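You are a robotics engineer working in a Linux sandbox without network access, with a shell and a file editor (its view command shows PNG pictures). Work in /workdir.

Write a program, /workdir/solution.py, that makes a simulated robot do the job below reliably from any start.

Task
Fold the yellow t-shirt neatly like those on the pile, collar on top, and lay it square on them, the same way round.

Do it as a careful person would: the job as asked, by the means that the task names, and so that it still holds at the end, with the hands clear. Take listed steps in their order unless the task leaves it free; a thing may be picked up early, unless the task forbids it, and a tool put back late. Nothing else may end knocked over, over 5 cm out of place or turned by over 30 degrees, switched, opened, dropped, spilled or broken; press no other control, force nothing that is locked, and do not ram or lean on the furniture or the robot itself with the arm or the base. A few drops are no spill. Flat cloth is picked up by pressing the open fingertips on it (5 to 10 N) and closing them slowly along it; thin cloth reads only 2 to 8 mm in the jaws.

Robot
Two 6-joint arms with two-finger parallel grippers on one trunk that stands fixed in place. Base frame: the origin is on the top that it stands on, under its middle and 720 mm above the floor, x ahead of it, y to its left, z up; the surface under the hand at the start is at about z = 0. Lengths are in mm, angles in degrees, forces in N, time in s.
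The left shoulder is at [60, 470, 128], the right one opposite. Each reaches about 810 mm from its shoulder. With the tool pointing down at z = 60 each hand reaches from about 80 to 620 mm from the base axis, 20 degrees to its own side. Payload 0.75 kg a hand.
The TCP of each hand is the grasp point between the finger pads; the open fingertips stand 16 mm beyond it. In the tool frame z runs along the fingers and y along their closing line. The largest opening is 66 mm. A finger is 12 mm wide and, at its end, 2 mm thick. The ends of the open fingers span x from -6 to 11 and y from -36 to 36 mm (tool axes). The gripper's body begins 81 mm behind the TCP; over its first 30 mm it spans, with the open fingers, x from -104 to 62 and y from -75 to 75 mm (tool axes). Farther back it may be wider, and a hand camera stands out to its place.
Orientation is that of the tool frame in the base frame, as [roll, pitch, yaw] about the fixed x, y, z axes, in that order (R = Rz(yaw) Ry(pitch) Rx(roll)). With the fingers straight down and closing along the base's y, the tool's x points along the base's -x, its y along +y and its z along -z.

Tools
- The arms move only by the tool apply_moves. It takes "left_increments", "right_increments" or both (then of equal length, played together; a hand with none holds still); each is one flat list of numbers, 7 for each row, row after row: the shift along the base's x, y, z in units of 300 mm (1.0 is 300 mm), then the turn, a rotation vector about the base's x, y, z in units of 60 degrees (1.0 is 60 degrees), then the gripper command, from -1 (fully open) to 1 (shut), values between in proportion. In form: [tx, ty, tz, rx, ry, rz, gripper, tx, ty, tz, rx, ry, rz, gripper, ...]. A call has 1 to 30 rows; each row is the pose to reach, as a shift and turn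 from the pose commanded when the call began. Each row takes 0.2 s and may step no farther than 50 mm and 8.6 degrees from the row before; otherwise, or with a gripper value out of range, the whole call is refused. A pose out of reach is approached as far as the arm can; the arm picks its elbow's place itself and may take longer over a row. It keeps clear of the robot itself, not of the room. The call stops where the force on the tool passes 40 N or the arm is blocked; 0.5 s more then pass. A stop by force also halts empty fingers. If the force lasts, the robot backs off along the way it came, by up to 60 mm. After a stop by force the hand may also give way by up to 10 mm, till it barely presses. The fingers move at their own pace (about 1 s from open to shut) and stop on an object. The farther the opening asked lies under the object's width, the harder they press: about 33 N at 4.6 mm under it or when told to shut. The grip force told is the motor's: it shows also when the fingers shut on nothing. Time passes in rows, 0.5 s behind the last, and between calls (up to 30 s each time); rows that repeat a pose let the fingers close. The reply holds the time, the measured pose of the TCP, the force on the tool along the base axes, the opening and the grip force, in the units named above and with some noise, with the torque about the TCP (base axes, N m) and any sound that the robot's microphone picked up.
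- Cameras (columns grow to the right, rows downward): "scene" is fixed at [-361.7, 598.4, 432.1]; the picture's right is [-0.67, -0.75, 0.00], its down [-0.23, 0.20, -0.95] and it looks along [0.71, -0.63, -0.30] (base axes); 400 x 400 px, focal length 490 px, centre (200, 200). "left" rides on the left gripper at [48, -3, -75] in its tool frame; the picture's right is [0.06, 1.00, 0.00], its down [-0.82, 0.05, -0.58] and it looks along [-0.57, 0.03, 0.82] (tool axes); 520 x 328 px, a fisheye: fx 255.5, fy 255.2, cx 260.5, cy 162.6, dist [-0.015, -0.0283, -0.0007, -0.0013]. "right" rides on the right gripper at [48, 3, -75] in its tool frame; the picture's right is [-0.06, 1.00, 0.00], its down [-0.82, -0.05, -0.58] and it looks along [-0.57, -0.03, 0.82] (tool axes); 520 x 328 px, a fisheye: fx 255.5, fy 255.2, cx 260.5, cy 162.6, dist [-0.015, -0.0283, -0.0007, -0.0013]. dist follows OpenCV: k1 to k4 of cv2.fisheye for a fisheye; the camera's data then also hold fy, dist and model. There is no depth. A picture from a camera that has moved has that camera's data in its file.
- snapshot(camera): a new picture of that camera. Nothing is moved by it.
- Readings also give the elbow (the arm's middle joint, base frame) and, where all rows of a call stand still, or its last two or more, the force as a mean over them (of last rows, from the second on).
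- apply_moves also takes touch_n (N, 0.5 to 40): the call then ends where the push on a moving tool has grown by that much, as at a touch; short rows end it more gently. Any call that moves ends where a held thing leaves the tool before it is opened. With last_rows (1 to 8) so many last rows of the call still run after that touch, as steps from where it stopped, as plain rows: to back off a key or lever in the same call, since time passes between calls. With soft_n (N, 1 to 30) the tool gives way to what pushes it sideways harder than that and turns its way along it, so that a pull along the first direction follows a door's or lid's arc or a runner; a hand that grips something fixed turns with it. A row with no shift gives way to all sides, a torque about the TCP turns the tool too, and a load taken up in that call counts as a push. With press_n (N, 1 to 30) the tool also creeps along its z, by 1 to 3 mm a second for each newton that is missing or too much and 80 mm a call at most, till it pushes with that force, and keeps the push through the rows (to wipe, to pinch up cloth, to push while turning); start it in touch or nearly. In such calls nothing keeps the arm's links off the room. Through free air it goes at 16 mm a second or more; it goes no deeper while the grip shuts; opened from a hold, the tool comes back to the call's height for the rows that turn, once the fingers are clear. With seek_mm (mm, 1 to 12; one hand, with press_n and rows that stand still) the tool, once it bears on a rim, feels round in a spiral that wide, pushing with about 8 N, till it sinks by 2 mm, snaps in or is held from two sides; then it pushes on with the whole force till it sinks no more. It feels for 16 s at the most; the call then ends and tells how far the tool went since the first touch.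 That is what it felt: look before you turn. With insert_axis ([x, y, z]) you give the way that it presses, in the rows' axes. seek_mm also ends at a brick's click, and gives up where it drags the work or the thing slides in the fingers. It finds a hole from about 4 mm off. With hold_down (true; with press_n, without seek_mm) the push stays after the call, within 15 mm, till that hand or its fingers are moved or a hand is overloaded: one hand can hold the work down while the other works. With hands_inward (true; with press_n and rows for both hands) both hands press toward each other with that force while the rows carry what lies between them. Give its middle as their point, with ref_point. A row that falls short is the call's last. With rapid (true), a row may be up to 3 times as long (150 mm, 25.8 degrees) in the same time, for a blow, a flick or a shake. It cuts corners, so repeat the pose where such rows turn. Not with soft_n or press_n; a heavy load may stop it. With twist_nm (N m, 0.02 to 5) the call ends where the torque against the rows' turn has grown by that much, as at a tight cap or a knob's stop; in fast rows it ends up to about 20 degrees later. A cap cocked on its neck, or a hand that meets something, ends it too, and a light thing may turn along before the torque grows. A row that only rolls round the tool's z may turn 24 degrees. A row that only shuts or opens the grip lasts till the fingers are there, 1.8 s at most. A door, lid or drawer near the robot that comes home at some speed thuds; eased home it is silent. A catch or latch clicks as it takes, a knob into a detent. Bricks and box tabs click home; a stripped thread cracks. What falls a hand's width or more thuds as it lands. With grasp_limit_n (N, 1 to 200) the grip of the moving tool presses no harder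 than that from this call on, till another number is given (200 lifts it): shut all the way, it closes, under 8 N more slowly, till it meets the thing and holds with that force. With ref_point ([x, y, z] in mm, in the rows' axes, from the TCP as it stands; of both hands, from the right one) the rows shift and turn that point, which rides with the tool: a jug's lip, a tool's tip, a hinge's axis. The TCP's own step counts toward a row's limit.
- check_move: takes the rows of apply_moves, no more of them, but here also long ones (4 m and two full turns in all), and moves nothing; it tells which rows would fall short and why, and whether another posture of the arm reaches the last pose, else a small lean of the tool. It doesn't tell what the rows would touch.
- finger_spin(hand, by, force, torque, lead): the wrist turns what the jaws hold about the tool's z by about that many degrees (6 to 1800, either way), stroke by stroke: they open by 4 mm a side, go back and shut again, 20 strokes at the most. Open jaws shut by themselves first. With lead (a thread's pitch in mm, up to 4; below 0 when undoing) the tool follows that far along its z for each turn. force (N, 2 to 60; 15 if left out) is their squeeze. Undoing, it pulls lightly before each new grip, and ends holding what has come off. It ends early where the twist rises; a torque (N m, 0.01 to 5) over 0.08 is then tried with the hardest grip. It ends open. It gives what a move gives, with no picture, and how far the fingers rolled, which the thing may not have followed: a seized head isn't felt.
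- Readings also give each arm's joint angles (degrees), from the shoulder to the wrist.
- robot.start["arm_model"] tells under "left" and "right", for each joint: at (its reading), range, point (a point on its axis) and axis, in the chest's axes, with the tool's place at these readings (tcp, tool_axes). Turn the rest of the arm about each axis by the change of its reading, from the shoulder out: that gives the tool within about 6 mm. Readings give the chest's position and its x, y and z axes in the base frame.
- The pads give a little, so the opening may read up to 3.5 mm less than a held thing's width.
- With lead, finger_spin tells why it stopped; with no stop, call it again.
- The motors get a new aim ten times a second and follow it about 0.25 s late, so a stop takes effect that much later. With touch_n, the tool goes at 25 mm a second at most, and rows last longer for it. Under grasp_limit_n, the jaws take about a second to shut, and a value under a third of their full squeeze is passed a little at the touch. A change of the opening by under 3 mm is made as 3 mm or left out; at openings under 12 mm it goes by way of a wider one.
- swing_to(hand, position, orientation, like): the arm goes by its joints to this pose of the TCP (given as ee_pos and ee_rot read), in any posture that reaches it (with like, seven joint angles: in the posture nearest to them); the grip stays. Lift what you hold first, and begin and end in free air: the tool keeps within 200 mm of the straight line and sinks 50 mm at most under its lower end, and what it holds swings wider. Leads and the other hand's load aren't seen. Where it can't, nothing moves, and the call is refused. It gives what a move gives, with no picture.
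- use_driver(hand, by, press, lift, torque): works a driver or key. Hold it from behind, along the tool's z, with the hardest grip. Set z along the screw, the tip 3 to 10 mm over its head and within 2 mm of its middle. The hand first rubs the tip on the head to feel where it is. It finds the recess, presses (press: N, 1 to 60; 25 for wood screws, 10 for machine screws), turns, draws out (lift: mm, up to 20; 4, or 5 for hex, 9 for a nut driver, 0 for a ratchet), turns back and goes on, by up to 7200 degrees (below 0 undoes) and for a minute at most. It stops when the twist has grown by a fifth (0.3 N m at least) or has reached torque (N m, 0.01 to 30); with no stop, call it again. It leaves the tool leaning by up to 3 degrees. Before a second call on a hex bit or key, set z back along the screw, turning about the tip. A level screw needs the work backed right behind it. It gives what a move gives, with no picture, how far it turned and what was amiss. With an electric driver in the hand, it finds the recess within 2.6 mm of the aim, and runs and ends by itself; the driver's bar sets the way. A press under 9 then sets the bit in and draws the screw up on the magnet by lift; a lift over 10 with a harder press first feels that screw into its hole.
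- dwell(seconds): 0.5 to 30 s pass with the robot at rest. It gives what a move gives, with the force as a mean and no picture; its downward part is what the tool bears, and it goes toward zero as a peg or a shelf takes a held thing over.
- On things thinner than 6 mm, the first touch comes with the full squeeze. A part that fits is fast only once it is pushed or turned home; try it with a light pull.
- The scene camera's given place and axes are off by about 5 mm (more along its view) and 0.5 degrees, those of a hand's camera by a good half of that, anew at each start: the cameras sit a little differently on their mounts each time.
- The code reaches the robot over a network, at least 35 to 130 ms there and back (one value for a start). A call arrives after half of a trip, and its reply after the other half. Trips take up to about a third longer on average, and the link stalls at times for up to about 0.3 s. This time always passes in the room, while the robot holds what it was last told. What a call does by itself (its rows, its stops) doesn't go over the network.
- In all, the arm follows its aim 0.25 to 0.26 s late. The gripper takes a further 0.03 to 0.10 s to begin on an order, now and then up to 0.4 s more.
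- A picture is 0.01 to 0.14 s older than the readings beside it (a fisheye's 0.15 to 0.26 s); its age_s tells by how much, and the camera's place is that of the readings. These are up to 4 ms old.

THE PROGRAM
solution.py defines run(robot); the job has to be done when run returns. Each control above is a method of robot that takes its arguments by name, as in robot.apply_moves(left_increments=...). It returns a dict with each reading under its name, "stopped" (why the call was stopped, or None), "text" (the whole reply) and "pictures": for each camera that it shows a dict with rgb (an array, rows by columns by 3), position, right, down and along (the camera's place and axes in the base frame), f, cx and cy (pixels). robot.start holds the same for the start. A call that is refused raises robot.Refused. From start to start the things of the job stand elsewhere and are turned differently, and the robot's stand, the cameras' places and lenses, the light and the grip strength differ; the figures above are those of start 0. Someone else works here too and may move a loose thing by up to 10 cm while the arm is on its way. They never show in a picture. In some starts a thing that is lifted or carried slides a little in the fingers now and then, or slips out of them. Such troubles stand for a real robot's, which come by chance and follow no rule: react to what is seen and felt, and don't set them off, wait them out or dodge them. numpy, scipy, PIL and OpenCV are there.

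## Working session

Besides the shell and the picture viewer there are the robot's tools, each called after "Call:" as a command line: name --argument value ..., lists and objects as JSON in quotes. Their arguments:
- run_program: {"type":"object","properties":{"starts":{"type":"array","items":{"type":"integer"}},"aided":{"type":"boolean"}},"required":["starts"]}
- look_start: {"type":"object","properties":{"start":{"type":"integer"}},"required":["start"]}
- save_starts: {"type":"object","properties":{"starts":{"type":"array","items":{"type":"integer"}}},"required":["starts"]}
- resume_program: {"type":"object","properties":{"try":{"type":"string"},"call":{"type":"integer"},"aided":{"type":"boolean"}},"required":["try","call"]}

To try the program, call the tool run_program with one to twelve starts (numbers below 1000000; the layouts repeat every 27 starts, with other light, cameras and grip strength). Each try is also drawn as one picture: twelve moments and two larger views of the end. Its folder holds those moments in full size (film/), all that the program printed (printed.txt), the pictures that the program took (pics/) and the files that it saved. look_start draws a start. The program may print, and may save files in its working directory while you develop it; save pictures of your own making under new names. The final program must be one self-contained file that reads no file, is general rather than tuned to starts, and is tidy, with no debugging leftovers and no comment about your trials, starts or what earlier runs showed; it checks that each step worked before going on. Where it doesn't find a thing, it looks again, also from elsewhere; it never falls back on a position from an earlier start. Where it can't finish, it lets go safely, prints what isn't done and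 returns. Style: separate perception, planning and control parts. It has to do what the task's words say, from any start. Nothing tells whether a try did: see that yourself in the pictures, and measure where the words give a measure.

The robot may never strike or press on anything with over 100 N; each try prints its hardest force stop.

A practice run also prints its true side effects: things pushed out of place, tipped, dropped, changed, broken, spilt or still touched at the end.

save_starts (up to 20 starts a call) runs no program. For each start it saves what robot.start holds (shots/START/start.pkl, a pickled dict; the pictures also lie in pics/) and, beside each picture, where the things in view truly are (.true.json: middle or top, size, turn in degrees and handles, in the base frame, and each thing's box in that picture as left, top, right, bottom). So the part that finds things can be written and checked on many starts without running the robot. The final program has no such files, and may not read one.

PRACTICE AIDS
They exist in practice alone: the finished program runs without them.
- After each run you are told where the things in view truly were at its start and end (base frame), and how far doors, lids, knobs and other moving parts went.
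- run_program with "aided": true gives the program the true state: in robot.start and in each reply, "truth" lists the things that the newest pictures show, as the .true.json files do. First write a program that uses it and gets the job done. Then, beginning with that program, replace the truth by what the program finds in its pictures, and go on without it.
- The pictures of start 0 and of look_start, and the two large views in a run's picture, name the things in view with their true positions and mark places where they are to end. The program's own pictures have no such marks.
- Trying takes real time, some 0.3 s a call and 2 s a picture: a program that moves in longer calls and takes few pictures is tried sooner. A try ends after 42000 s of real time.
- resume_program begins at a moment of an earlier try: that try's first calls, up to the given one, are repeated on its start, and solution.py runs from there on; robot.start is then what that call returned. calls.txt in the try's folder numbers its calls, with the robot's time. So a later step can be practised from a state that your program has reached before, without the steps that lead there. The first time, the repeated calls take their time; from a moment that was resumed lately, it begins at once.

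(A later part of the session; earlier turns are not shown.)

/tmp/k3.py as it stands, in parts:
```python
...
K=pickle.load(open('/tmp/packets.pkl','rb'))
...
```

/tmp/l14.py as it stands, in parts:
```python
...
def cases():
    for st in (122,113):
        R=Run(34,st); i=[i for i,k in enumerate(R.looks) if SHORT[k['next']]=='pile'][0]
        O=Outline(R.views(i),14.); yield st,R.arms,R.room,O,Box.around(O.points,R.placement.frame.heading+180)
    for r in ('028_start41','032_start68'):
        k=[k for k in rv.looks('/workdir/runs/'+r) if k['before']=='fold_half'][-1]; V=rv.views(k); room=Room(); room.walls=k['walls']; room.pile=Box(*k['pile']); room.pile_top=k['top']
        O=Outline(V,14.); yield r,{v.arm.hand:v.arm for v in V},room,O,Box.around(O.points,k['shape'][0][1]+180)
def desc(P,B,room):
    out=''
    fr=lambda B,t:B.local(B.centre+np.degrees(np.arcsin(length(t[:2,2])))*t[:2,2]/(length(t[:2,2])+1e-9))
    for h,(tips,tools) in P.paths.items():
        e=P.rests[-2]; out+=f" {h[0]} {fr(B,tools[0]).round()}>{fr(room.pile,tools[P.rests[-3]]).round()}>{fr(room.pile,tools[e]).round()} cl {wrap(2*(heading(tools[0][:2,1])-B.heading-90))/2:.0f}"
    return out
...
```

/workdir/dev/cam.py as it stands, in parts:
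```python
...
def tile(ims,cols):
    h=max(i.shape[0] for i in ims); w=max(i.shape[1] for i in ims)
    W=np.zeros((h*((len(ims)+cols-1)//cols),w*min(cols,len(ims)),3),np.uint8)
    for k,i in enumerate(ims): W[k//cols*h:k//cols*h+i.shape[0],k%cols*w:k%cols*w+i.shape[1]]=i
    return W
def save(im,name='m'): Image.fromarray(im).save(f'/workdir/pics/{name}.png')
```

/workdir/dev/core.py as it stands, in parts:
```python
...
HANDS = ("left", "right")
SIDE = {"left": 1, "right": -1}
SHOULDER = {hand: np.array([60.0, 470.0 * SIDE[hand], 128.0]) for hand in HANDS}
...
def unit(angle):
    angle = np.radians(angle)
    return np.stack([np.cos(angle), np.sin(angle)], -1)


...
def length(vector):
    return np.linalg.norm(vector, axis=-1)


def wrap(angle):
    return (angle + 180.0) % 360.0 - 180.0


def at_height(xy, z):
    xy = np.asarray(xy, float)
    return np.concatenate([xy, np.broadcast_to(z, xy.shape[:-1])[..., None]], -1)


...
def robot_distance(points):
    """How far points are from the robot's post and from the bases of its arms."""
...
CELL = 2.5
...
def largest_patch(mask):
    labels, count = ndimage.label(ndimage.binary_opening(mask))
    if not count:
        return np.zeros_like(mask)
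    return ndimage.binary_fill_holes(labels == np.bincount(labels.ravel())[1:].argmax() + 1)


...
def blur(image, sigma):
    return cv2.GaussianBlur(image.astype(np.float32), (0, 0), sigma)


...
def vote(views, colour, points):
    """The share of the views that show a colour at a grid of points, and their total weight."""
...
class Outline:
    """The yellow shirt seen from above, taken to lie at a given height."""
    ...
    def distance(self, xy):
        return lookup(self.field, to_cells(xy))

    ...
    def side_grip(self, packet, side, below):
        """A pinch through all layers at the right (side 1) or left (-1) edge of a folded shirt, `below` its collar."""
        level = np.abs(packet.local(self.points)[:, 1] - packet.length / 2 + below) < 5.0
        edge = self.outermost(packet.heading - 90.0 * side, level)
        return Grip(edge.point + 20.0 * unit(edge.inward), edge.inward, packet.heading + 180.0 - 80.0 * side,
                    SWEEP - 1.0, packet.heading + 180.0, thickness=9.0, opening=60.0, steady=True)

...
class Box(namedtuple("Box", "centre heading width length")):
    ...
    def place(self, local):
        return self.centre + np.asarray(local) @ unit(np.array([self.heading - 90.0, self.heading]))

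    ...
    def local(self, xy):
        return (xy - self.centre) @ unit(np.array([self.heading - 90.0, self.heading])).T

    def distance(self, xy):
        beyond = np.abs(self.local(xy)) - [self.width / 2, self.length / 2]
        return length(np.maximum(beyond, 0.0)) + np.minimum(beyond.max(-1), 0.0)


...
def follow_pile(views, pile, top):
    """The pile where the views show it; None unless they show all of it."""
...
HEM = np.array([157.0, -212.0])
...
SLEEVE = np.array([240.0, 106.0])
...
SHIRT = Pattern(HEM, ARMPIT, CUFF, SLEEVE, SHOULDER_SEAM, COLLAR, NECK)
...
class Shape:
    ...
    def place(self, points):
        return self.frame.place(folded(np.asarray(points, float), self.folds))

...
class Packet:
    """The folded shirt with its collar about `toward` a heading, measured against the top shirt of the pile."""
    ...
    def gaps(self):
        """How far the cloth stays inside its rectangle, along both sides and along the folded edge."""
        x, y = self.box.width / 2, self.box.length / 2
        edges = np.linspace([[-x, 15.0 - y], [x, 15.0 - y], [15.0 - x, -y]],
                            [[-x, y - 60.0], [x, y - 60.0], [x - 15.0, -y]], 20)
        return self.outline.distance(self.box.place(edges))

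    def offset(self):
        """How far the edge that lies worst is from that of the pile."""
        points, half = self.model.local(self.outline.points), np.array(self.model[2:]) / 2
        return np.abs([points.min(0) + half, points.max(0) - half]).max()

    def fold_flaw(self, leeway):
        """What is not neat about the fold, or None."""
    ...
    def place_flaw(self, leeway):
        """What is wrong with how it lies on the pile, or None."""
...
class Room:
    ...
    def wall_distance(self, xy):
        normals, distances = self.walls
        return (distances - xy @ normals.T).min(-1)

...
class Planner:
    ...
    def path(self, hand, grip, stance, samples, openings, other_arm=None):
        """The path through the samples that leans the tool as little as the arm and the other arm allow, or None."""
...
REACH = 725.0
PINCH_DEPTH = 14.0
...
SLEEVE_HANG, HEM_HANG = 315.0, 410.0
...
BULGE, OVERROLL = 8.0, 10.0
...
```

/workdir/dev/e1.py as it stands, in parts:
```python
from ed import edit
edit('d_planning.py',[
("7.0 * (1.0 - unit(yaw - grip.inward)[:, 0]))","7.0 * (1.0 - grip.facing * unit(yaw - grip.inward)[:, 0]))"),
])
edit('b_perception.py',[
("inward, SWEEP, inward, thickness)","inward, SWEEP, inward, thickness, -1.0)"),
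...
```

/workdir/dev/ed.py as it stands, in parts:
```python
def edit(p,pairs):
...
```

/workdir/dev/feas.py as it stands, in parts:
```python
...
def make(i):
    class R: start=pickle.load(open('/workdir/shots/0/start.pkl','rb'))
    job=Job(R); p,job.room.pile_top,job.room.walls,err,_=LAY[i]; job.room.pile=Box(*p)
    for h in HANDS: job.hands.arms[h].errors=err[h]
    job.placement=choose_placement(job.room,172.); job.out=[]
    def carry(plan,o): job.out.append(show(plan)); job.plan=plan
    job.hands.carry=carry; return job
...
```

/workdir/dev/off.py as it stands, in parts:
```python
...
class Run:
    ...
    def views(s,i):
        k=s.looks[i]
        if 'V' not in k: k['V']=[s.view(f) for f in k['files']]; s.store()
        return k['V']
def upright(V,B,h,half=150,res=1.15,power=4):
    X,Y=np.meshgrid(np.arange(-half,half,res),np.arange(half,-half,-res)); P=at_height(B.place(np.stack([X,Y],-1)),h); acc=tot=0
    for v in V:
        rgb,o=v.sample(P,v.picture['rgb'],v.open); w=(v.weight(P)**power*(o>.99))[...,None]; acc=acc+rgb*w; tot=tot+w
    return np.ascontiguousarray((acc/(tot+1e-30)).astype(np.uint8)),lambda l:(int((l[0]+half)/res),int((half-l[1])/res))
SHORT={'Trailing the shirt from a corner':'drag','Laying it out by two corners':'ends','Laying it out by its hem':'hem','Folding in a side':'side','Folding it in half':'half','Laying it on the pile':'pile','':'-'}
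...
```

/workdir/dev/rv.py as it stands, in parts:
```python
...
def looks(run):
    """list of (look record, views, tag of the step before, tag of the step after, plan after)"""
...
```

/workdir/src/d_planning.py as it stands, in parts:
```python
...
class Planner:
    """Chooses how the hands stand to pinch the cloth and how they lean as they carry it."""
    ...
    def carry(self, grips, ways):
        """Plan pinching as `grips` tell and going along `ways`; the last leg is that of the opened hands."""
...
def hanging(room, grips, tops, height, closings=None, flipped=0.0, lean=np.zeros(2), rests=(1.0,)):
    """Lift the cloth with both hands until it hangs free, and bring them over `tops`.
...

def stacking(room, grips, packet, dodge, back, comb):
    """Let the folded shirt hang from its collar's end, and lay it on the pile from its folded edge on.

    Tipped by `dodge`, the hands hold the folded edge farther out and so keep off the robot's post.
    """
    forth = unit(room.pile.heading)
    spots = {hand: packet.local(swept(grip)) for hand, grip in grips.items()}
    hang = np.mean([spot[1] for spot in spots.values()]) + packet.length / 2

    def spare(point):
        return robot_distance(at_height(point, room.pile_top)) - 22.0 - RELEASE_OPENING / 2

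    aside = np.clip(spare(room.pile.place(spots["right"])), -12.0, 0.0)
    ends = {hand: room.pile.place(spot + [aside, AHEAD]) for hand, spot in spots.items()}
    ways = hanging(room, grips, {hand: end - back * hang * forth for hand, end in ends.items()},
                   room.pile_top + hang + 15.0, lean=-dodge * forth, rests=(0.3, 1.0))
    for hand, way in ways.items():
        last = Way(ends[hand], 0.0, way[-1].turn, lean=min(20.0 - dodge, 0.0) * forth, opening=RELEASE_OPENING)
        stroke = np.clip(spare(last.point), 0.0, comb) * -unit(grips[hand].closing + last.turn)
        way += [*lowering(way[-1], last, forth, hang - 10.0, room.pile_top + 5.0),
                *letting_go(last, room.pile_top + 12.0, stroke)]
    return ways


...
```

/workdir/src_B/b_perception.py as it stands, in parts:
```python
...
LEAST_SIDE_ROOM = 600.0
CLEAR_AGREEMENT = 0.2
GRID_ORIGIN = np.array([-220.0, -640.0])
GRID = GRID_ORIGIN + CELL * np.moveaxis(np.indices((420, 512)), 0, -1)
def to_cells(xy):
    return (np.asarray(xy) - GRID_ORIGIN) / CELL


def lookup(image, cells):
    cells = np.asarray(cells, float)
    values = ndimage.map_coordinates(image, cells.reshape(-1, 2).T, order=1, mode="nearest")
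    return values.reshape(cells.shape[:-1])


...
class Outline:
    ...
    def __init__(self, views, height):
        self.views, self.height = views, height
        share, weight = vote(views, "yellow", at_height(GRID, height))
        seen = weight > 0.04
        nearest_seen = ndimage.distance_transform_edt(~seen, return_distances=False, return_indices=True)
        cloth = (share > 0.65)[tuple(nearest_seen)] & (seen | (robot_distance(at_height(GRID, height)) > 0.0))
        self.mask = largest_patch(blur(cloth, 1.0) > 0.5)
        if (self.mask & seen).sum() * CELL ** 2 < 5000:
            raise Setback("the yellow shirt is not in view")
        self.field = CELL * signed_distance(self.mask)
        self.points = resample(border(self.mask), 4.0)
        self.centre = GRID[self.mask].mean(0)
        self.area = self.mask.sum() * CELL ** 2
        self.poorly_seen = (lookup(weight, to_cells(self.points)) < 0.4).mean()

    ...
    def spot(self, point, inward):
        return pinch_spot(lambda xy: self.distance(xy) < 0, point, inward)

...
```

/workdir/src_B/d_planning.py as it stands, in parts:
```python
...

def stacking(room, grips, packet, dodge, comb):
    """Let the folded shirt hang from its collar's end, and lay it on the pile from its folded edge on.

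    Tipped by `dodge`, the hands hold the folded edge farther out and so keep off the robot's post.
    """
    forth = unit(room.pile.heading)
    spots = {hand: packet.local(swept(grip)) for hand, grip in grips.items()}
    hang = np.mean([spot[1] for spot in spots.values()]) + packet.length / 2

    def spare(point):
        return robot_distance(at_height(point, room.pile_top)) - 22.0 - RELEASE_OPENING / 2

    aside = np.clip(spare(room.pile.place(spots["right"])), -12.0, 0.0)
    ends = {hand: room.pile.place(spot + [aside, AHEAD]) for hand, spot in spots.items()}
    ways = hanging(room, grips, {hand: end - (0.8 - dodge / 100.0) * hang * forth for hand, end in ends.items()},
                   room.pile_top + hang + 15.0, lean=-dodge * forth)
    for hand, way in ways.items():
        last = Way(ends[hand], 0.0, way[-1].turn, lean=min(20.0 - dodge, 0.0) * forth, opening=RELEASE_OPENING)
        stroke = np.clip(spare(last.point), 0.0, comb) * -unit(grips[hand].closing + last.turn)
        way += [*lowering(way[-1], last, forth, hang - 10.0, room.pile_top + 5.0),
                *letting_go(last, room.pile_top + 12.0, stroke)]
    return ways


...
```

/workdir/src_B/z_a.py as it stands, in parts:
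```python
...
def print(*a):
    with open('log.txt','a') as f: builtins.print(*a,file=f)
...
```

```bash
cd /workdir/dev; cat feas.py | head -60; cat > /tmp/pm.py <<'E'
import sys; sys.path.insert(0,'/workdir/dev')
from feas import *
import core
np.set_printoptions(precision=0,suppress=True,linewidth=200)
for i in range(27):
    job=make(i); f=job.placement.frame; room=job.room; width=room.pile.width-BULGE
    def reach(h,*p): return REACH-length(f.place(np.array(p))-SHOULDER[h][:2])
    near=np.array([-1,1]); hem,sleeve=HEM+PINCH_DEPTH*unit(135.),SLEEVE+PINCH_DEPTH*unit(195.); hung=hem+[0,HEM_HANG+20]; o=f.place(SHIRT.points[::3])
    m=[reach("right",hem,hem*near),reach("left",sleeve),reach("left",[width/2-12,hem[1]])+15,reach("right",[12-width/2,185.]),room.wall_distance(f.place([hem,sleeve]))-45,[room.pile.distance(o).min()-5],room.pile.distance(f.place([hem*near]))-45,[length(o).min()-75],length(f.place([sleeve*near]))-125,reach("right",hung*near)-10]
    print(i,f.centre,f.heading,np.hstack(m),'grip',REACH-reach('left',[74,-34]))
E
python3 /tmp/pm.py
```

```text
import sys,pickle,time; sys.path.insert(0,'/workdir/dev')
from core import *
LAY=pickle.load(open('/workdir/dev/layouts.pkl','rb'))
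class O(Outline):
    def __init__(s,mask): s.mask=mask; s.field=CELL*signed_distance(mask); s.points=resample(border(mask),4.); s.centre=GRID[mask].mean(0)
def show(plan):
    d=''
    for h,p in plan.paths.items():
        ln=np.degrees(np.arccos(np.clip(-p.tools[:,2,2],-1,1))); sk=wrap(2*(heading(p.tools[0][:,1])-plan.grips[h].closing))/2
        d+=f' {h[0]} sk{sk:3.0f} lean {ln[0]:2.0f}/{ln[plan.rests[1]]:2.0f}/{ln[plan.rests[-2]]:2.0f}'
    return d
def make(i):
    class R: start=pickle.load(open('/workdir/shots/0/start.pkl','rb'))
    job=Job(R); p,job.room.pile_top,job.room.walls,err,_=LAY[i]; job.room.pile=Box(*p)
    for h in HANDS: job.hands.arms[h].errors=err[h]
    job.placement=choose_placement(job.room,172.); job.out=[]
    def carry(plan,o): job.out.append(show(plan)); job.plan=plan
    job.hands.carry=carry; return job
def tryit(job,f,*a):
    t=time.time()
    try: f(*a)
    except Unreachable: job.out.append(' UNREACHABLE'.ljust(45))
    job.out[-1]+=f' {time.time()-t:2.0f}s'
FOLDS=[(1.,88.),(179.,88.)]
def chain(i,half=None,stack=None,shift=(0,-5)):
    job=make(i); f=job.placement.frame
    if half: job.HALF=half
    if stack: job.STACK=stack
    o=O(Shape(f.place(shift),f.heading,FOLDS).distance(GRID,SHIRT)<0); tryit(job,job.fold_half,o,o.long_box(f.heading))
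    drawn=job.HALF[3]-SAG; g=Shape(f.place(np.add(shift,[0,drawn-8])),f.heading,FOLDS+[(90.,-6.)])
    o=O(g.distance(GRID,SHIRT)<0); tryit(job,job.lay_on_pile,o,Box.around(o.points,f.heading-180))
    return f'{i:2d}'+' |'.join(job.out)
if __name__=='__main__':
    from multiprocessing import Pool
    L=eval(sys.argv[1]); a=eval(sys.argv[2]) if len(sys.argv)>2 else ()
    with Pool(2) as P:
        for s in P.starmap(chain,[(i,*a) for i in L]): print(s)
0 [376.  84.] 117.5 [ 27. 310. 218.  28.  21.  78. 148.  65.  35.  60.  21.  22.] grip [551.]
1 [376.  84.] 117.5 [ 27. 310. 218.  28.  21.  68. 138.  84.  56.  60.  21.  22.] grip [551.]
2 [384.  76.] 120.0 [ 16. 304. 218.  17.  35.  60. 144.  29.  18.  59.  21.  40.] grip [560.]
3 [376.  84.] 117.5 [ 27. 310. 218.  28.  21.  80. 150.  69.  53.  60.  21.  22.] grip [551.]
4 [376.  84.] 117.5 [ 27. 310. 218.  28.  21.  78. 148.  62.  49.  60.  21.  22.] grip [551.]
5 [360.  52.] 107.5 [100. 365. 178.  10.  27.  16.  32.  61.  70.  56.  15.  14.] grip [573.]
6 [376.  84.] 117.5 [ 27. 310. 218.  28.  21.  65. 135.  23.  47.  60.  21.  22.] grip [551.]
7 [376.  84.] 117.5 [ 27. 310. 218.  28.  21.  80. 149.  91.  77.  60.  21.  22.] grip [551.]
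8 [376.  84.] 117.5 [ 27. 310. 218.  27.  22.  73. 143.  54.  38.  60.  21.  22.] grip [551.]
9 [384.  84.] 117.5 [ 21. 305. 211.  22.  20.  67. 137.  38.  24.  67.  28.  21.] grip [557.]
10 [376.  84.] 117.5 [ 27. 310. 218.  27.  22.  38. 108. 105. 105.  60.  21.  22.] grip [551.]
11 [376.  84.] 117.5 [ 27. 310. 218.  28.  21.  78. 148.  87.  70.  60.  21.  22.] grip [551.]
12 [384.  84.] 117.5 [ 21. 305. 211.  22.  20.  70. 140.  53.  24.  67.  28.  21.] grip [557.]
13 [376.  84.] 117.5 [ 27. 310. 218.  28.  21.  83. 153.  60.  50.  60.  21.  22.] grip [551.]
14 [296.   4.] 90.0 [255. 439. 137.   3.  46.  82.   3.  17.   3.  25.   2.   7.] grip [588.]
15 [384.  68.] 122.5 [ 11. 303. 226.  13.  52.  56. 152.  42.  21.  55.  17.  59.] grip [563.]
16 [376.  84.] 117.5 [ 27. 310. 218.  27.  22.  73. 143.  25.  27.  60.  21.  22.] grip [551.]
17 [376.  84.] 117.5 [ 27. 310. 218.  27.  22.  28.  98. 118. 119.  60.  21.  22.] grip [551.]
18 [376.  84.] 117.5 [ 27. 310. 218.  28.  21.  78. 148.  53.  51.  60.  21.  22.] grip [551.]
19 [376.  84.] 117.5 [ 27. 310. 218.  27.  22.  70. 140. 100. 106.  60.  21.  22.] grip [551.]
20 [376.  84.] 117.5 [ 27. 310. 218.  28.  21.  70. 140.  75.  59.  60.  21.  22.] grip [551.]
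21 [360.  60.] 110.0 [ 85. 354. 192.  17.  27.  18.  47.  92.  71.  53.  12.  16.] grip [565.]
22 [376.  84.] 117.5 [ 27. 310. 218.  28.  21.  28.  98. 124. 103.  60.  21.  22.] grip [551.]
23 [376.  84.] 117.5 [ 27. 310. 218.  27.  22.  83. 153.  67.  51.  60.  21.  22.] grip [551.]
24 [376.  84.] 117.5 [ 27. 310. 218.  27.  22.  85. 155.  42.  30.  60.  21.  22.] grip [551.]
25 [376.  84.] 117.5 [ 27. 310. 218.  27.  22.  80. 149. 102. 102.  60.  21.  22.] grip [551.]
26 [376.  84.] 117.5 [ 27. 310. 218.  28.  21.  73. 143.  91.  62.  60.  21.  22.] grip [551.]
```

```bash
cd /workdir/dev; python3 - <<'E'
from ed import edit
edit('d_planning.py',[
("def stacking(room, grips, packet, dodge, back, comb):","def stacking(room, grips, packet, dodge, comb):"),
("""    ways = hanging(room, grips, {hand: end - back * hang * forth for hand, end in ends.items()},
                   room.pile_top + hang + 15.0, lean=-dodge * forth, rests=(0.3, 1.0))""",
"""    back = max(0.8 - dodge / 50.0, 0.1) * hang * forth
    ways = hanging(room, grips, {hand: end - back for hand, end in ends.items()},
                   room.pile_top + hang + 15.0, lean=-dodge * forth, rests=(0.3, 1.0))"""),
])
E
python3 build.py; cat > /tmp/l14b.py <<'E'
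import sys; sys.path.insert(0,'/tmp')
from l14 import *
for name,arms,room,O,B in cases():
    PL=Planner(arms,room); print(name,B.centre,round(B.heading),room.pile.centre)
    for below in (73.,60.):
      grips={h:O.side_grip(B,-SIDE[h],below) for h in HANDS}
      for skew in (10.,30.):
        for dodge in (0,15,25,30,35,40,45,55):
            try: P=PL.carry({h:grips[h]._replace(skew=skew) for h in HANDS},stacking(room,grips,B,dodge,0.)); print(' ',below,skew,dodge,desc(P,B,room),flush=True); break
            except Unreachable: pass
E
time python3 /tmp/l14b.py
```

```text
122 [313.9 -38.3] 264 [  -5.9 -175.9]
  73.0 10.0 45  l [ 9. 35.]>[23. -8.]>[14. 11.] cl -3 r [ -6. -15.]>[ -6. -60.]>[ -6. -40.] cl 9
  73.0 30.0 35  l [ 1. 23.]>[ 21. -10.]>[11.  9.] cl 18 r [ -1. -43.]>[ -1. -78.]>[ -1. -58.] cl 7
  60.0 10.0 45  l [ 9. 35.]>[23. -8.]>[ 9. 10.] cl -3 r [ -6. -15.]>[ -6. -60.]>[ -6. -40.] cl 9
  60.0 30.0 40  l [ 4. 29.]>[23. -8.]>[ 9. 10.] cl 8 r [ -4. -29.]>[ -4. -69.]>[ -4. -49.] cl 8
113 [383.5  42.4] 286 [  52.7 -174.3]
  73.0 10.0 15  l [12. 19.]>[17.  5.]>[12. 19.] cl -12 r [ -6. -15.]>[ -6. -30.]>[ -6. -15.] cl 9
  73.0 30.0 15  l [12. 19.]>[17.  5.]>[12. 19.] cl -12 r [ -6. -15.]>[ -6. -30.]>[ -6. -15.] cl 9
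  60.0 10.0 15  l [12. 19.]>[17.  5.]>[12. 19.] cl -12 r [ -6. -15.]>[ -6. -30.]>[ -6. -15.] cl 9
  60.0 30.0 15  l [12. 19.]>[17.  5.]>[12. 19.] cl -12 r [ -6. -15.]>[ -6. -30.]>[ -6. -15.] cl 9
028_start41 [270.7 -55.6] 256 [  -6.2 -176.5]
  73.0 10.0 55  l [16. 40.]>[ 21. -15.]>[16.  5.] cl -13 r [-8. -1.]>[ -8. -56.]>[ -8. -36.] cl 10
  73.0 30.0 35  l [ 1. 23.]>[ 21. -10.]>[11.  9.] cl 18 r [ -9. -28.]>[ -9. -63.]>[ -9. -43.] cl -2
  60.0 10.0 45  l [ 9. 35.]>[23. -8.]>[14. 11.] cl -3 r [-7. -8.]>[ -7. -53.]>[ -7. -33.] cl 9
  60.0 30.0 40  l [ 4. 29.]>[23. -8.]>[13. 11.] cl 8 r [ -5. -22.]>[ -5. -62.]>[ -5. -42.] cl 8
032_start68 [279.4 -42.5] 265 [  -6.  -174.8]
  73.0 10.0 40  l [13. 26.]>[ 23. -13.]>[13.  6.] cl -12 r [-8. -1.]>[ -8. -41.]>[ -8. -21.] cl 10
  73.0 30.0 35  l [ 5. 22.]>[ 20. -11.]>[10.  8.] cl 8 r [ -4. -29.]>[ -4. -64.]>[ -4. -44.] cl 8
  60.0 10.0 35  l [ 9. 28.]>[23. -5.]>[ 9. 13.] cl -2 r [ -5. -22.]>[ -5. -57.]>[ -5. -37.] cl 8
  60.0 30.0 30  l [ 1. 23.]>[21. -5.]>[11. 14.] cl 18 r [ -1. -43.]>[ -1. -73.]>[ -1. -53.] cl 7
real	0m44.861s
user	0m44.366s
sys	0m0.347s
```

```bash
cd /workdir/dev; cat > /tmp/l14c.py <<'E'
import sys; sys.path.insert(0,'/tmp')
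from l14 import *
for name,arms,room,O,B0 in cases():
    if name==113: continue
    PL=Planner(arms,room); print(name,B0.centre,round(B0.heading),round(B0.width))
    for d in (70.,110.,150.):
      sh=-d*unit(B0.heading); B=B0._replace(centre=B0.centre+sh)
      grips={h:O.side_grip(B0,-SIDE[h],73.) for h in HANDS}; grips={h:g._replace(point=g.point+sh) for h,g in grips.items()}
      for skew in (10.,):
        for dodge in (0,15,25,35,45,55):
            try: P=PL.carry({h:grips[h]._replace(skew=skew) for h in HANDS},stacking(room,grips,B,dodge,0.)); print(' ',d,skew,dodge,desc(P,B,room),flush=True); break
            except Unreachable: pass
E
time python3 /tmp/l14c.py
```

```text
122 [313.9 -38.3] 264 201
  70.0 10.0 25  l [ 9. 14.]>[ 19. -10.]>[9. 9.] cl -1 r [ -2. -36.]>[ -2. -61.]>[ -2. -41.] cl 7
  110.0 10.0 15  l [10.  5.]>[20. -9.]>[10.  5.] cl -11 r [ -2. -36.]>[ -2. -51.]>[ -2. -36.] cl 7
  150.0 10.0 15  l [10.  5.]>[20. -9.]>[10.  5.] cl -11 r [ -2. -36.]>[ -2. -51.]>[ -2. -36.] cl 7
028_start41 [270.7 -55.6] 256 200
  70.0 10.0 35  l [12. 19.]>[ 22. -15.]>[12.  4.] cl -12 r [ -6. -15.]>[ -6. -50.]>[ -6. -30.] cl 9
  110.0 10.0 15  l [10.  4.]>[ 20. -11.]>[10.  4.] cl -21 r [ -9. -35.]>[ -9. -50.]>[-13. -36.] cl -3
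  150.0 10.0 15  l [ 8. -1.]>[ 18. -16.]>[13. -1.] cl -10 r [ -9. -28.]>[ -9. -43.]>[ -9. -28.] cl -2
032_start68 [279.4 -42.5] 265 213
  70.0 10.0 15  l [10.  5.]>[20. -9.]>[10.  5.] cl -11 r [ -4. -29.]>[ -4. -44.]>[ -4. -29.] cl 8
  110.0 10.0 15  l [10.  5.]>[20. -9.]>[10.  5.] cl -11 r [ -4. -29.]>[ -4. -44.]>[ -4. -29.] cl 8
  150.0 10.0 15  l [10.  5.]>[20. -9.]>[10.  5.] cl -11 r [ -4. -29.]>[ -4. -44.]>[ -4. -29.] cl 8
real	0m29.968s
user	0m29.457s
sys	0m0.336s
```

```bash
cd /workdir/dev; time python3 /tmp/fl.py | cut -c1-90
```

```text
108#3 far 242 near 239 area 6219 6194 misfit 6.5 rough 0.72 214
108#16 far 200 near 187 area 2006 2062 misfit 5.8 rough 0.65 181
109#3 far 194 near 237 area 2088 5906 misfit 3.7 rough 0.41 178
109#12 far 231 near 233 area 5006 5781 misfit 3.9 rough 0.43 187
113#7 far 199 near 235 area 1875 5200 misfit 8.1 rough 0.91 186
114#3 far 212 near 229 area 4050 5488 misfit 5.5 rough 0.61 190
120#3 far 208 near 237 area 2750 5962 misfit 6.7 rough 0.83 188
122#5 far 185 near 215 area 1100 3506 misfit 9.0 rough 1.19 201
122#23 far 184 near 176 area 744 575 misfit 7.2 rough 0.95 241
127#3 far 202 near 224 area 2350 3725 misfit 5.9 rough 0.66 194
129#3 far 188 near 239 area 1181 5919 misfit 7.3 rough 0.81 190
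130#3 far 224 near 239 area 4712 6200 misfit 6.0 rough 0.67 193
130#10 far 197 near 182 area 2012 1938 misfit 3.8 rough 0.43 235
130#19 far 243 near 241 area 6319 5962 misfit 4.5 rough 0.50 190
130#26 far 226 near 218 area 5319 3669 misfit 8.4 rough 0.94 186
132#3 far 200 near 235 area 2575 5706 misfit 5.1 rough 0.64 184
133#3 far 239 near 235 area 5962 5569 misfit 5.9 rough 0.66 200
134#3 far 197 near 227 area 1912 5150 misfit 6.2 rough 0.69 192
134#10 far 191 near 184 area 1706 1325 misfit 4.7 rough 0.53 236
134#16 far 196 near 189 area 1812 2375 misfit 6.1 rough 0.68 170
134#23 far 212 near 202 area 3525 2956 misfit 5.5 rough 0.61 213
134#35 far 227 near 223 area 4056 3781 misfit 4.5 rough 0.50 194
56#3 far 196 near 232 area 1900 5150 misfit 9.6 rough 1.07 204 z62
56#11 far 211 near 245 area 2981 6200 misfit 6.6 rough 0.73 197 z50
59#3 far 248 near 244 area 6675 6519 misfit 6.6 rough 0.73 194 z48
61#3 far 194 near 240 area 1731 6362 misfit 5.8 rough 0.65 192 z48
61#10 far 239 near 195 area 6181 1800 misfit 4.1 rough 0.46 195 z40
64#3 far 193 near 238 area 1781 6400 misfit 6.5 rough 0.95 200 z40
64#12 far 166 near 199 area 38 2312 misfit 8.7 rough 1.73 185 z52
68#3 far 195 near 225 area 1675 3819 misfit 11.9 rough 1.32 213 z41
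69#17 far 237 near 213 area 6162 3569 misfit 7.1 rough 1.05 200 z47
71#3 far 204 near 234 area 2531 5856 misfit 5.7 rough 0.64 194 z40
73#3 far 243 near 241 area 6375 6131 misfit 5.1 rough 0.57 202 z42
73#13 far 243 near 191 area 6344 2619 misfit 4.9 rough 0.54 194 z40
75#3 far 242 near 235 area 5900 4969 misfit 5.4 rough 0.60 215 z47
75#9 far 234 near 187 area 5525 1725 misfit 6.8 rough 0.80 202 z51
76#6 far 192 near 237 area 2594 5550 misfit 5.2 rough 0.67 199 z38
76#16 far 237 near 183 area 5862 744 misfit 7.6 rough 0.85 199 z54
79#3 far 208 near 245 area 3006 6656 misfit 3.1 rough 0.35 189 z37
real	0m37.352s
user	0m34.278s
sys	0m2.961s
```

View /workdir/pics/a.png

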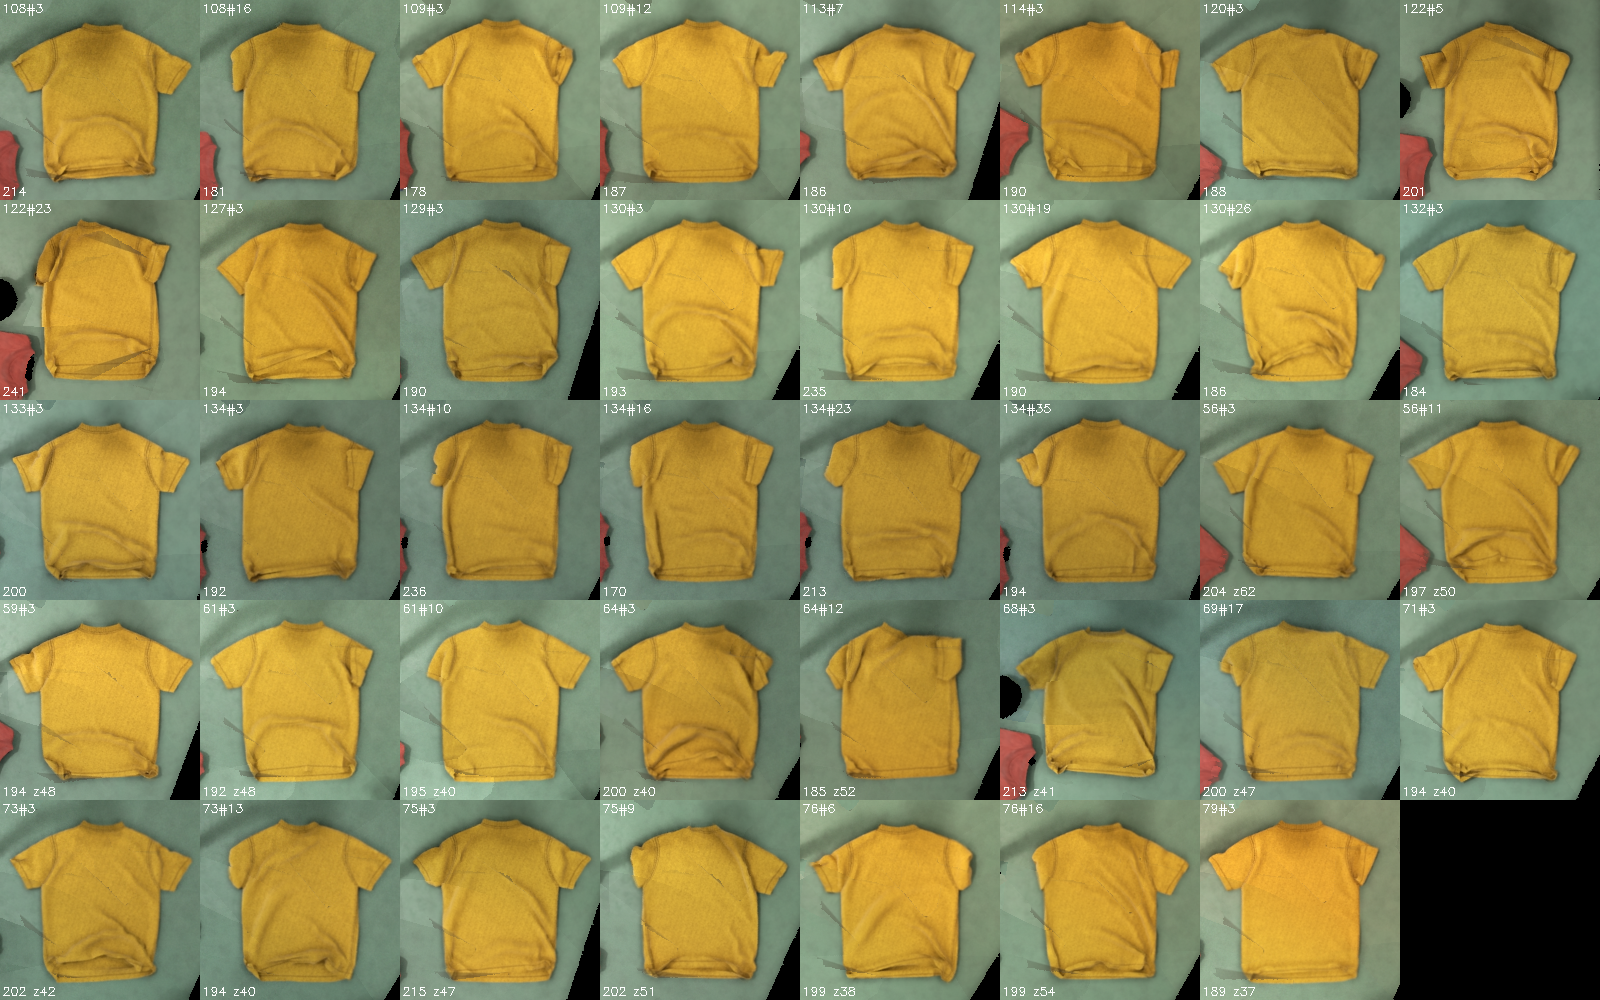

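```bash
cd /workdir/dev; cat > /tmp/g2.py <<'E'
import sys; sys.path.insert(0,'/workdir/dev')
from off import *
ims=[]
for st in (108,109,113,120,122,127,130,132,133,134):
    R=Run(34,st)
    for i,k in enumerate(R.looks):
        if i and SHORT[R.looks[i-1]['next']]=='pile':
            V=R.views(i); p=follow_pile(V,R.room.pile,R.room.pile_top) or R.room.pile; n=len(V)-8 if len(V)>10 else len(V); s=f'{st}#{i} {len(V)}'
            im,px=upright(V[:n],p,R.room.pile_top+16.,res=1.15)
            for W,col in ((V[:n],(0,0,255)),(V,(255,0,255)))[:1+(len(V)>10)]:
                O=Outline(W,R.room.pile_top+14); K=Packet(O,p.heading,p); g=K.gaps()
                s+=f' | {K.box.width:.0f}x{K.box.length:.0f} off{K.offset():.0f} t{wrap(K.box.heading-p.heading):.0f} f{O.area/K.box.width/K.box.length:.2f} g{g.max():.0f}/{np.median(g,0).max():.0f} ps{O.poorly_seen:.2f} {(K.fold_flaw(1) or K.place_flaw(1) or "OK")[-12:]}'
                cv2.polylines(im,[np.array([px(q) for q in p.local(O.points)])],True,col)
            print(s,flush=True); cv2.putText(im,f'{st}#{i}',(2,12),0,.45,(255,255,255)); ims.append(im)
save(tile(ims,5),'a')
E
python3 /tmp/g2.py
```

```text
108#20 10 | 182x236 off17 t1 f0.87 g20/2 ps0.00 s not square
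109#16 10 | 188x222 off10 t-2 f0.92 g6/2 ps0.00 OK
113#11 10 | 193x222 off7 t6 f0.89 g13/5 ps0.00 OK
120#7 10 | 188x236 off5 t3 f0.90 g11/4 ps0.00 OK
122#9 18 | 234x195 off27 t4 f0.81 g22/13 ps0.05 34 by 195 mm | 238x195 off46 t4 f0.78 g33/12 ps0.07 38 by 195 mm
127#7 10 | 192x244 off13 t6 f0.88 g18/3 ps0.00 OK
130#7 18 | 190x227 off4 t-1 f0.87 g22/8 ps0.02 s not square | 190x225 off3 t-1 f0.88 g21/5 ps0.02 s not square
130#23 18 | 204x223 off12 t2 f0.87 g20/5 ps0.10 s not square | 213x224 off21 t2 f0.85 g27/6 ps0.03 13 by 224 mm
130#30 18 | 195x220 off17 t-5 f0.87 g13/7 ps0.06 s not square | 197x223 off15 t-5 f0.86 g15/11 ps0.04 s not square
132#7 10 | 191x230 off13 t3 f0.89 g10/4 ps0.00 OK
133#7 10 | 207x226 off11 t-0 f0.89 g12/4 ps0.00 OK
134#7 18 | 204x224 off23 t1 f0.81 g32/22 ps0.07 s not square | 192x220 off12 t6 f0.87 g16/6 ps0.00 s not square
134#20 10 | 200x220 off17 t6 f0.75 g32/10 ps0.00 s not square
134#39 10 | 188x226 off17 t-5 f0.90 g12/6 ps0.00 OK
```

View /workdir/pics/a.png

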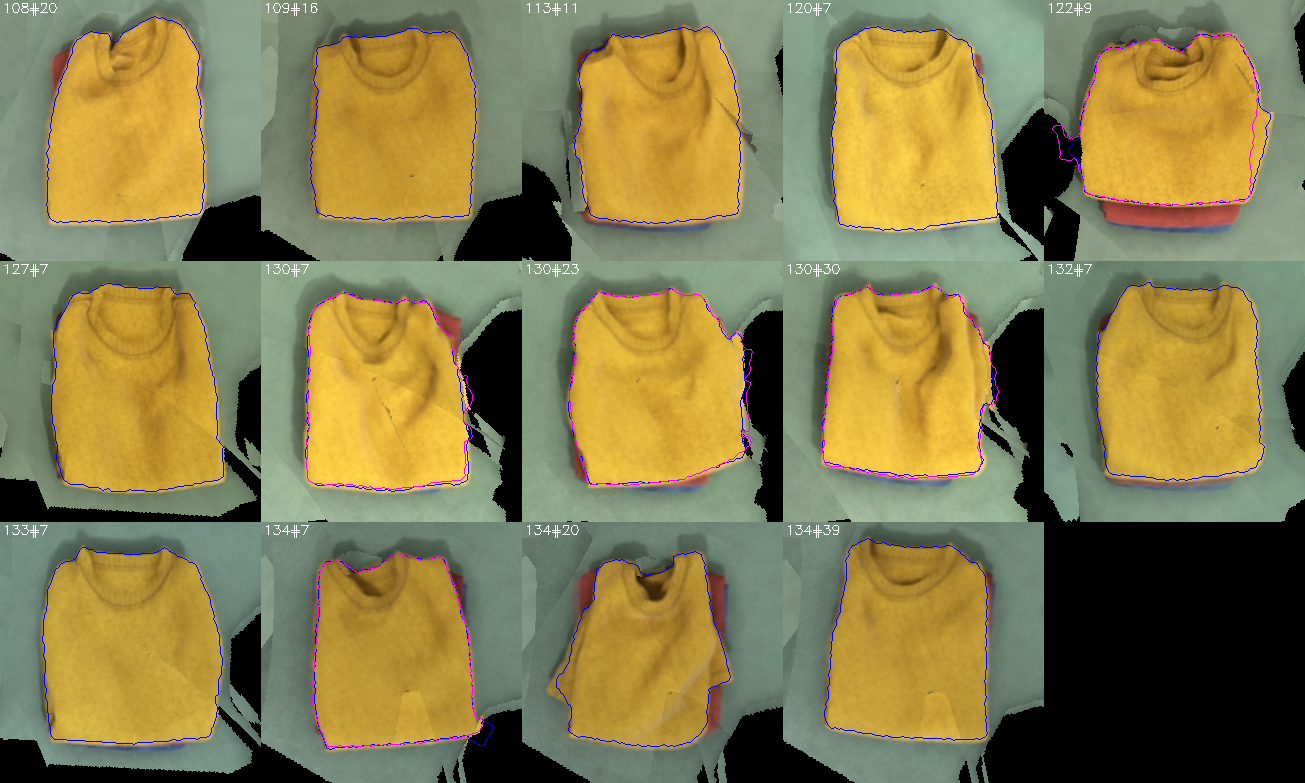

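```bash
cd /workdir/dev; python3 - <<'E'
from ed import edit
edit('b_perception.py',[
("""        cloth = (share > 0.65)[tuple(nearest_seen)] & (seen | (robot_distance(at_height(GRID, height)) > 0.0))
""","""        # Against the dark robot only slanting views count, and they show cloth that lies beyond the spot.
        trusted = (weight > WELL_SEEN) | (robot_distance(at_height(GRID, height)) > 12.0)
        cloth = (share > 0.65)[tuple(nearest_seen)] & trusted
"""),
("(lookup(weight, to_cells(self.points)) < 0.4).mean()","(lookup(weight, to_cells(self.points)) < WELL_SEEN).mean()"),
("CLEAR_AGREEMENT = 0.2\n","WELL_SEEN, CLEAR_AGREEMENT = 0.4, 0.2\n"),
])
E
python3 build.py; python3 /tmp/g2.py | grep -v " 10 |"
```

```text
122#9 18 | 225x195 off26 t4 f0.84 g22/10 ps0.04 25 by 195 mm | 226x196 off35 t1 f0.81 g29/17 ps0.01 26 by 196 mm
130#7 18 | 188x227 off6 t-1 f0.88 g20/6 ps0.00 s not square | 190x225 off3 t-1 f0.87 g21/6 ps0.00 s not square
130#23 18 | 204x223 off12 t3 f0.86 g20/6 ps0.01 s not square | 211x224 off19 t2 f0.85 g26/5 ps0.01 11 by 224 mm
130#30 18 | 189x220 off17 t-5 f0.89 g9/2 ps0.01 OK | 193x223 off15 t-5 f0.87 g11/8 ps0.00 s not square
134#7 18 | 195x221 off14 t3 f0.85 g20/12 ps0.05 s not square | 192x220 off12 t6 f0.87 g16/6 ps0.00 s not square
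```

View /workdir/pics/a.png

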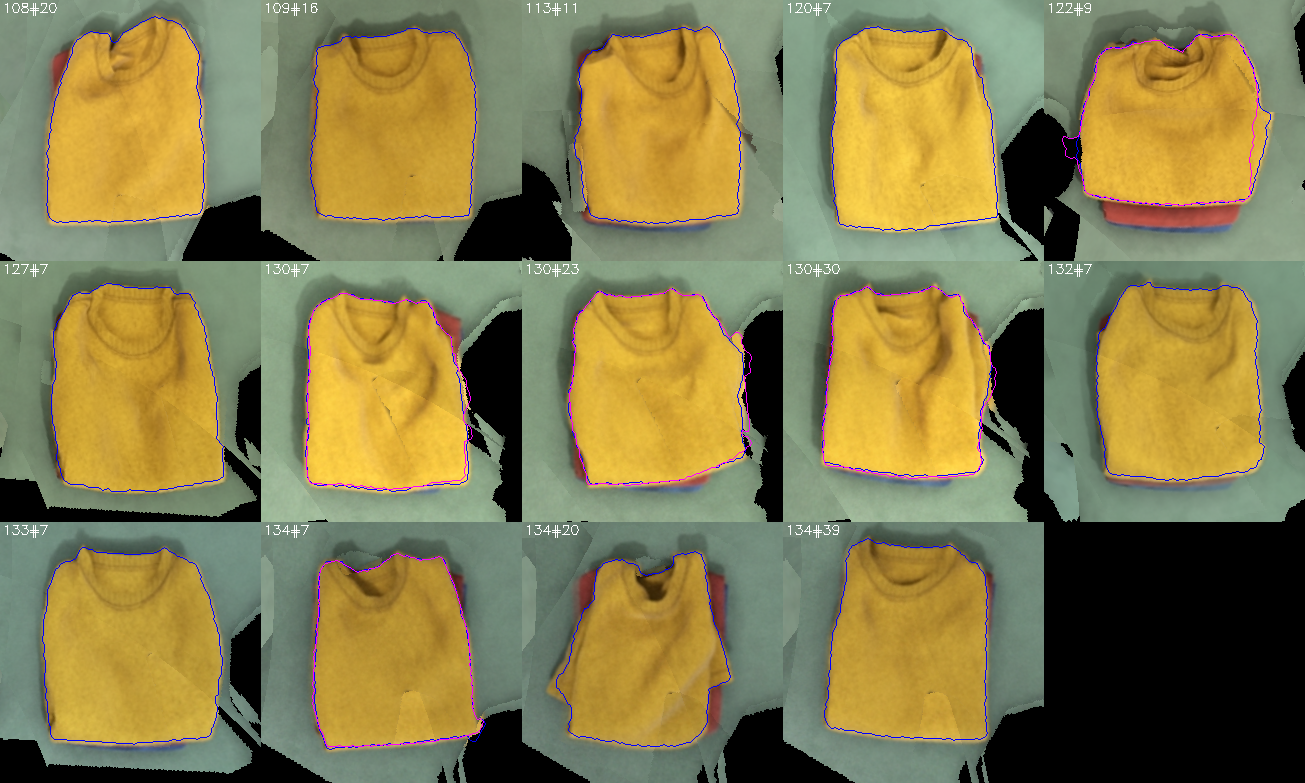

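```bash
cd /workdir/dev; python3 - <<'E'
from ed import edit
edit('b_perception.py',[("(robot_distance(at_height(GRID, height)) > 12.0)","(robot_distance(at_height(GRID, 0.0)) > 25.0)")])
E
python3 build.py; python3 /tmp/g2.py
```

```text
108#20 10 | 182x236 off17 t1 f0.87 g20/2 ps0.00 s not square
109#16 10 | 188x222 off10 t-2 f0.92 g6/2 ps0.00 OK
113#11 10 | 193x222 off7 t6 f0.89 g13/5 ps0.00 OK
120#7 10 | 188x236 off5 t3 f0.90 g11/4 ps0.00 OK
122#9 18 | 220x196 off26 t1 f0.85 g21/10 ps0.00 20 by 196 mm | 226x196 off35 t1 f0.81 g29/17 ps0.01 26 by 196 mm
127#7 10 | 192x244 off13 t6 f0.88 g18/3 ps0.00 OK
130#7 18 | 188x227 off6 t-1 f0.88 g20/6 ps0.00 s not square | 190x225 off3 t-1 f0.87 g21/6 ps0.00 s not square
130#23 18 | 204x223 off12 t3 f0.86 g20/6 ps0.01 s not square | 211x224 off19 t2 f0.85 g26/5 ps0.01 11 by 224 mm
130#30 18 | 189x220 off17 t-5 f0.89 g9/2 ps0.01 OK | 193x223 off15 t-5 f0.87 g11/8 ps0.00 s not square
132#7 10 | 191x230 off13 t3 f0.89 g10/4 ps0.00 OK
133#7 10 | 207x226 off11 t-0 f0.89 g12/4 ps0.00 OK
134#7 18 | 184x219 off6 t6 f0.90 g14/3 ps0.00 OK | 192x220 off12 t6 f0.87 g16/6 ps0.00 s not square
134#20 10 | 200x220 off17 t6 f0.75 g32/10 ps0.00 s not square
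134#39 10 | 188x226 off17 t-5 f0.90 g12/6 ps0.00 OK
```

```bash
cd /workdir/dev; cat > /tmp/g3.py <<'E'
import sys; sys.path.insert(0,'/workdir/dev')
from off import *
def old(V,h):
    share,weight=vote(V,"yellow",at_height(GRID,h)); seen=weight>.04
    ns=ndimage.distance_transform_edt(~seen,return_distances=False,return_indices=True)
    return largest_patch(blur((share>.65)[tuple(ns)]&(seen|(robot_distance(at_height(GRID,h))>0)),1.)>.5)
def one(st):
    R=Run(34,st); out=[]
    for i,k in enumerate(R.looks):
        if i and SHORT[R.looks[i-1]['next']]=='pile': continue
        if i>14: break
        V=R.views(i); O=Outline(V,3.); d=(old(V,3.)^O.mask).sum()*CELL**2
        if d>60: out.append(f'{st}#{i} n{len(V)} d{d:.0f} ps6 {Outline(V[:6],3.).poorly_seen:.2f}')
        del k['V']
    return out
from multiprocessing import Pool
with Pool(2) as P: print(sum(P.map(one,(108,109,113,114,120,122,127,129,130,132,133,134),1),[]))
E
time python3 /tmp/g3.py
```

```text
['132#0 n14 d375 ps6 0.13']
real	0m55.419s
user	1m40.242s
sys	0m1.342s
```

```bash
cd /workdir/dev; sed -i 's/^    J=Job.__new__(Job).*$/&/' /tmp/pl.py; (python3 /tmp/pl.py 34 108 109 113 114 120 127 | grep -v hem > /tmp/o1 &  python3 /tmp/pl.py 34 129 130 132 133 134 | grep -v hem > /tmp/o2; wait); cat /tmp/o1 /tmp/o2; python3 /tmp/pk.py 34 108 109 120 127 130 132 133 134
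```

```text
108 19 90.0 0.0  l lean [12. 19.] -> [23. 16.] cl -12>-14 comb 24 r lean [ -1. -43.] -> [ -1. -43.] cl 7>7 comb 24
109 15 90.0 15.0  l lean [12. 19.] -> [20. 16.] cl -12>-13 comb 24 r lean [ -5. -22.] -> [ -5. -22.] cl 8>8 comb 24
113 10 90.0 15.0  l lean [12. 19.] -> [12. 19.] cl -12>-12 comb 24 r lean [ -6. -15.] -> [ -6. -15.] cl 9>9 comb 24
114 6 90.0 0.0  l lean [12. 19.] -> [12. 19.] cl -12>-12 comb 24 r lean [ -5. -22.] -> [ -9. -20.] cl 8>8 comb 24
120 6 90.0 0.0  l lean [12. 19.] -> [23. 23.] cl -12>-14 comb 24 r lean [ -5. -22.] -> [ -5. -22.] cl 8>8 comb 16
127 6 90.0 0.0  l lean [9. 7.] -> [15.  7.] cl -1>-1 comb 24 r lean [-15.  33.] -> [-11.  32.] cl 13>12 comb 24
129 6 90.0 30.0  l lean [13. 26.] -> [23. 18.] cl -12>-14 comb 24 r lean [-7. -8.] -> [  8. -19.] cl 9>11 comb 9
130 6 90.0 15.0  l lean [12. 19.] -> [37. 24.] cl -12>-19 comb 24 r lean [ -5. -22.] -> [ 26. -29.] cl 8>16 comb 0
130 22 90.0 15.0  l lean [12. 19.] -> [37. 24.] cl -12>-19 comb 24 r lean [ -4. -29.] -> [ 23. -34.] cl 8>15 comb 2
130 29 90.0 15.0  l lean [12. 19.] -> [27. 22.] cl -12>-15 comb 24 r lean [ -4. -29.] -> [ 24. -36.] cl 8>16 comb 1
132 6 90.0 0.0  l lean [13. 26.] -> [13. 26.] cl -12>-12 comb 24 r lean [ -6. -15.] -> [ -4. -16.] cl 9>9 comb 24
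133 6 90.0 15.0  l lean [12. 19.] -> [17. 19.] cl -12>-13 comb 24 r lean [ -6. -15.] -> [ -1. -17.] cl 9>9 comb 24
134 6 90.0 0.0  l lean [9. 7.] -> [16.  4.] cl -1>-1 comb 24 r lean [-18.  23.] -> [-18.  23.] cl 22>22 comb 24
134 19 90.0 15.0  l lean [12. 19.] -> [23. 14.] cl -12>-13 comb 24 r lean [ -1. -43.] -> [ -1. -43.] cl 7>7 comb 24
134 38 90.0 0.0  l lean [10.  5.] -> [16.  3.] cl -11>-11 comb 24 r lean [ -9. -35.] -> [ -9. -35.] cl -3>-3 comb 24
```

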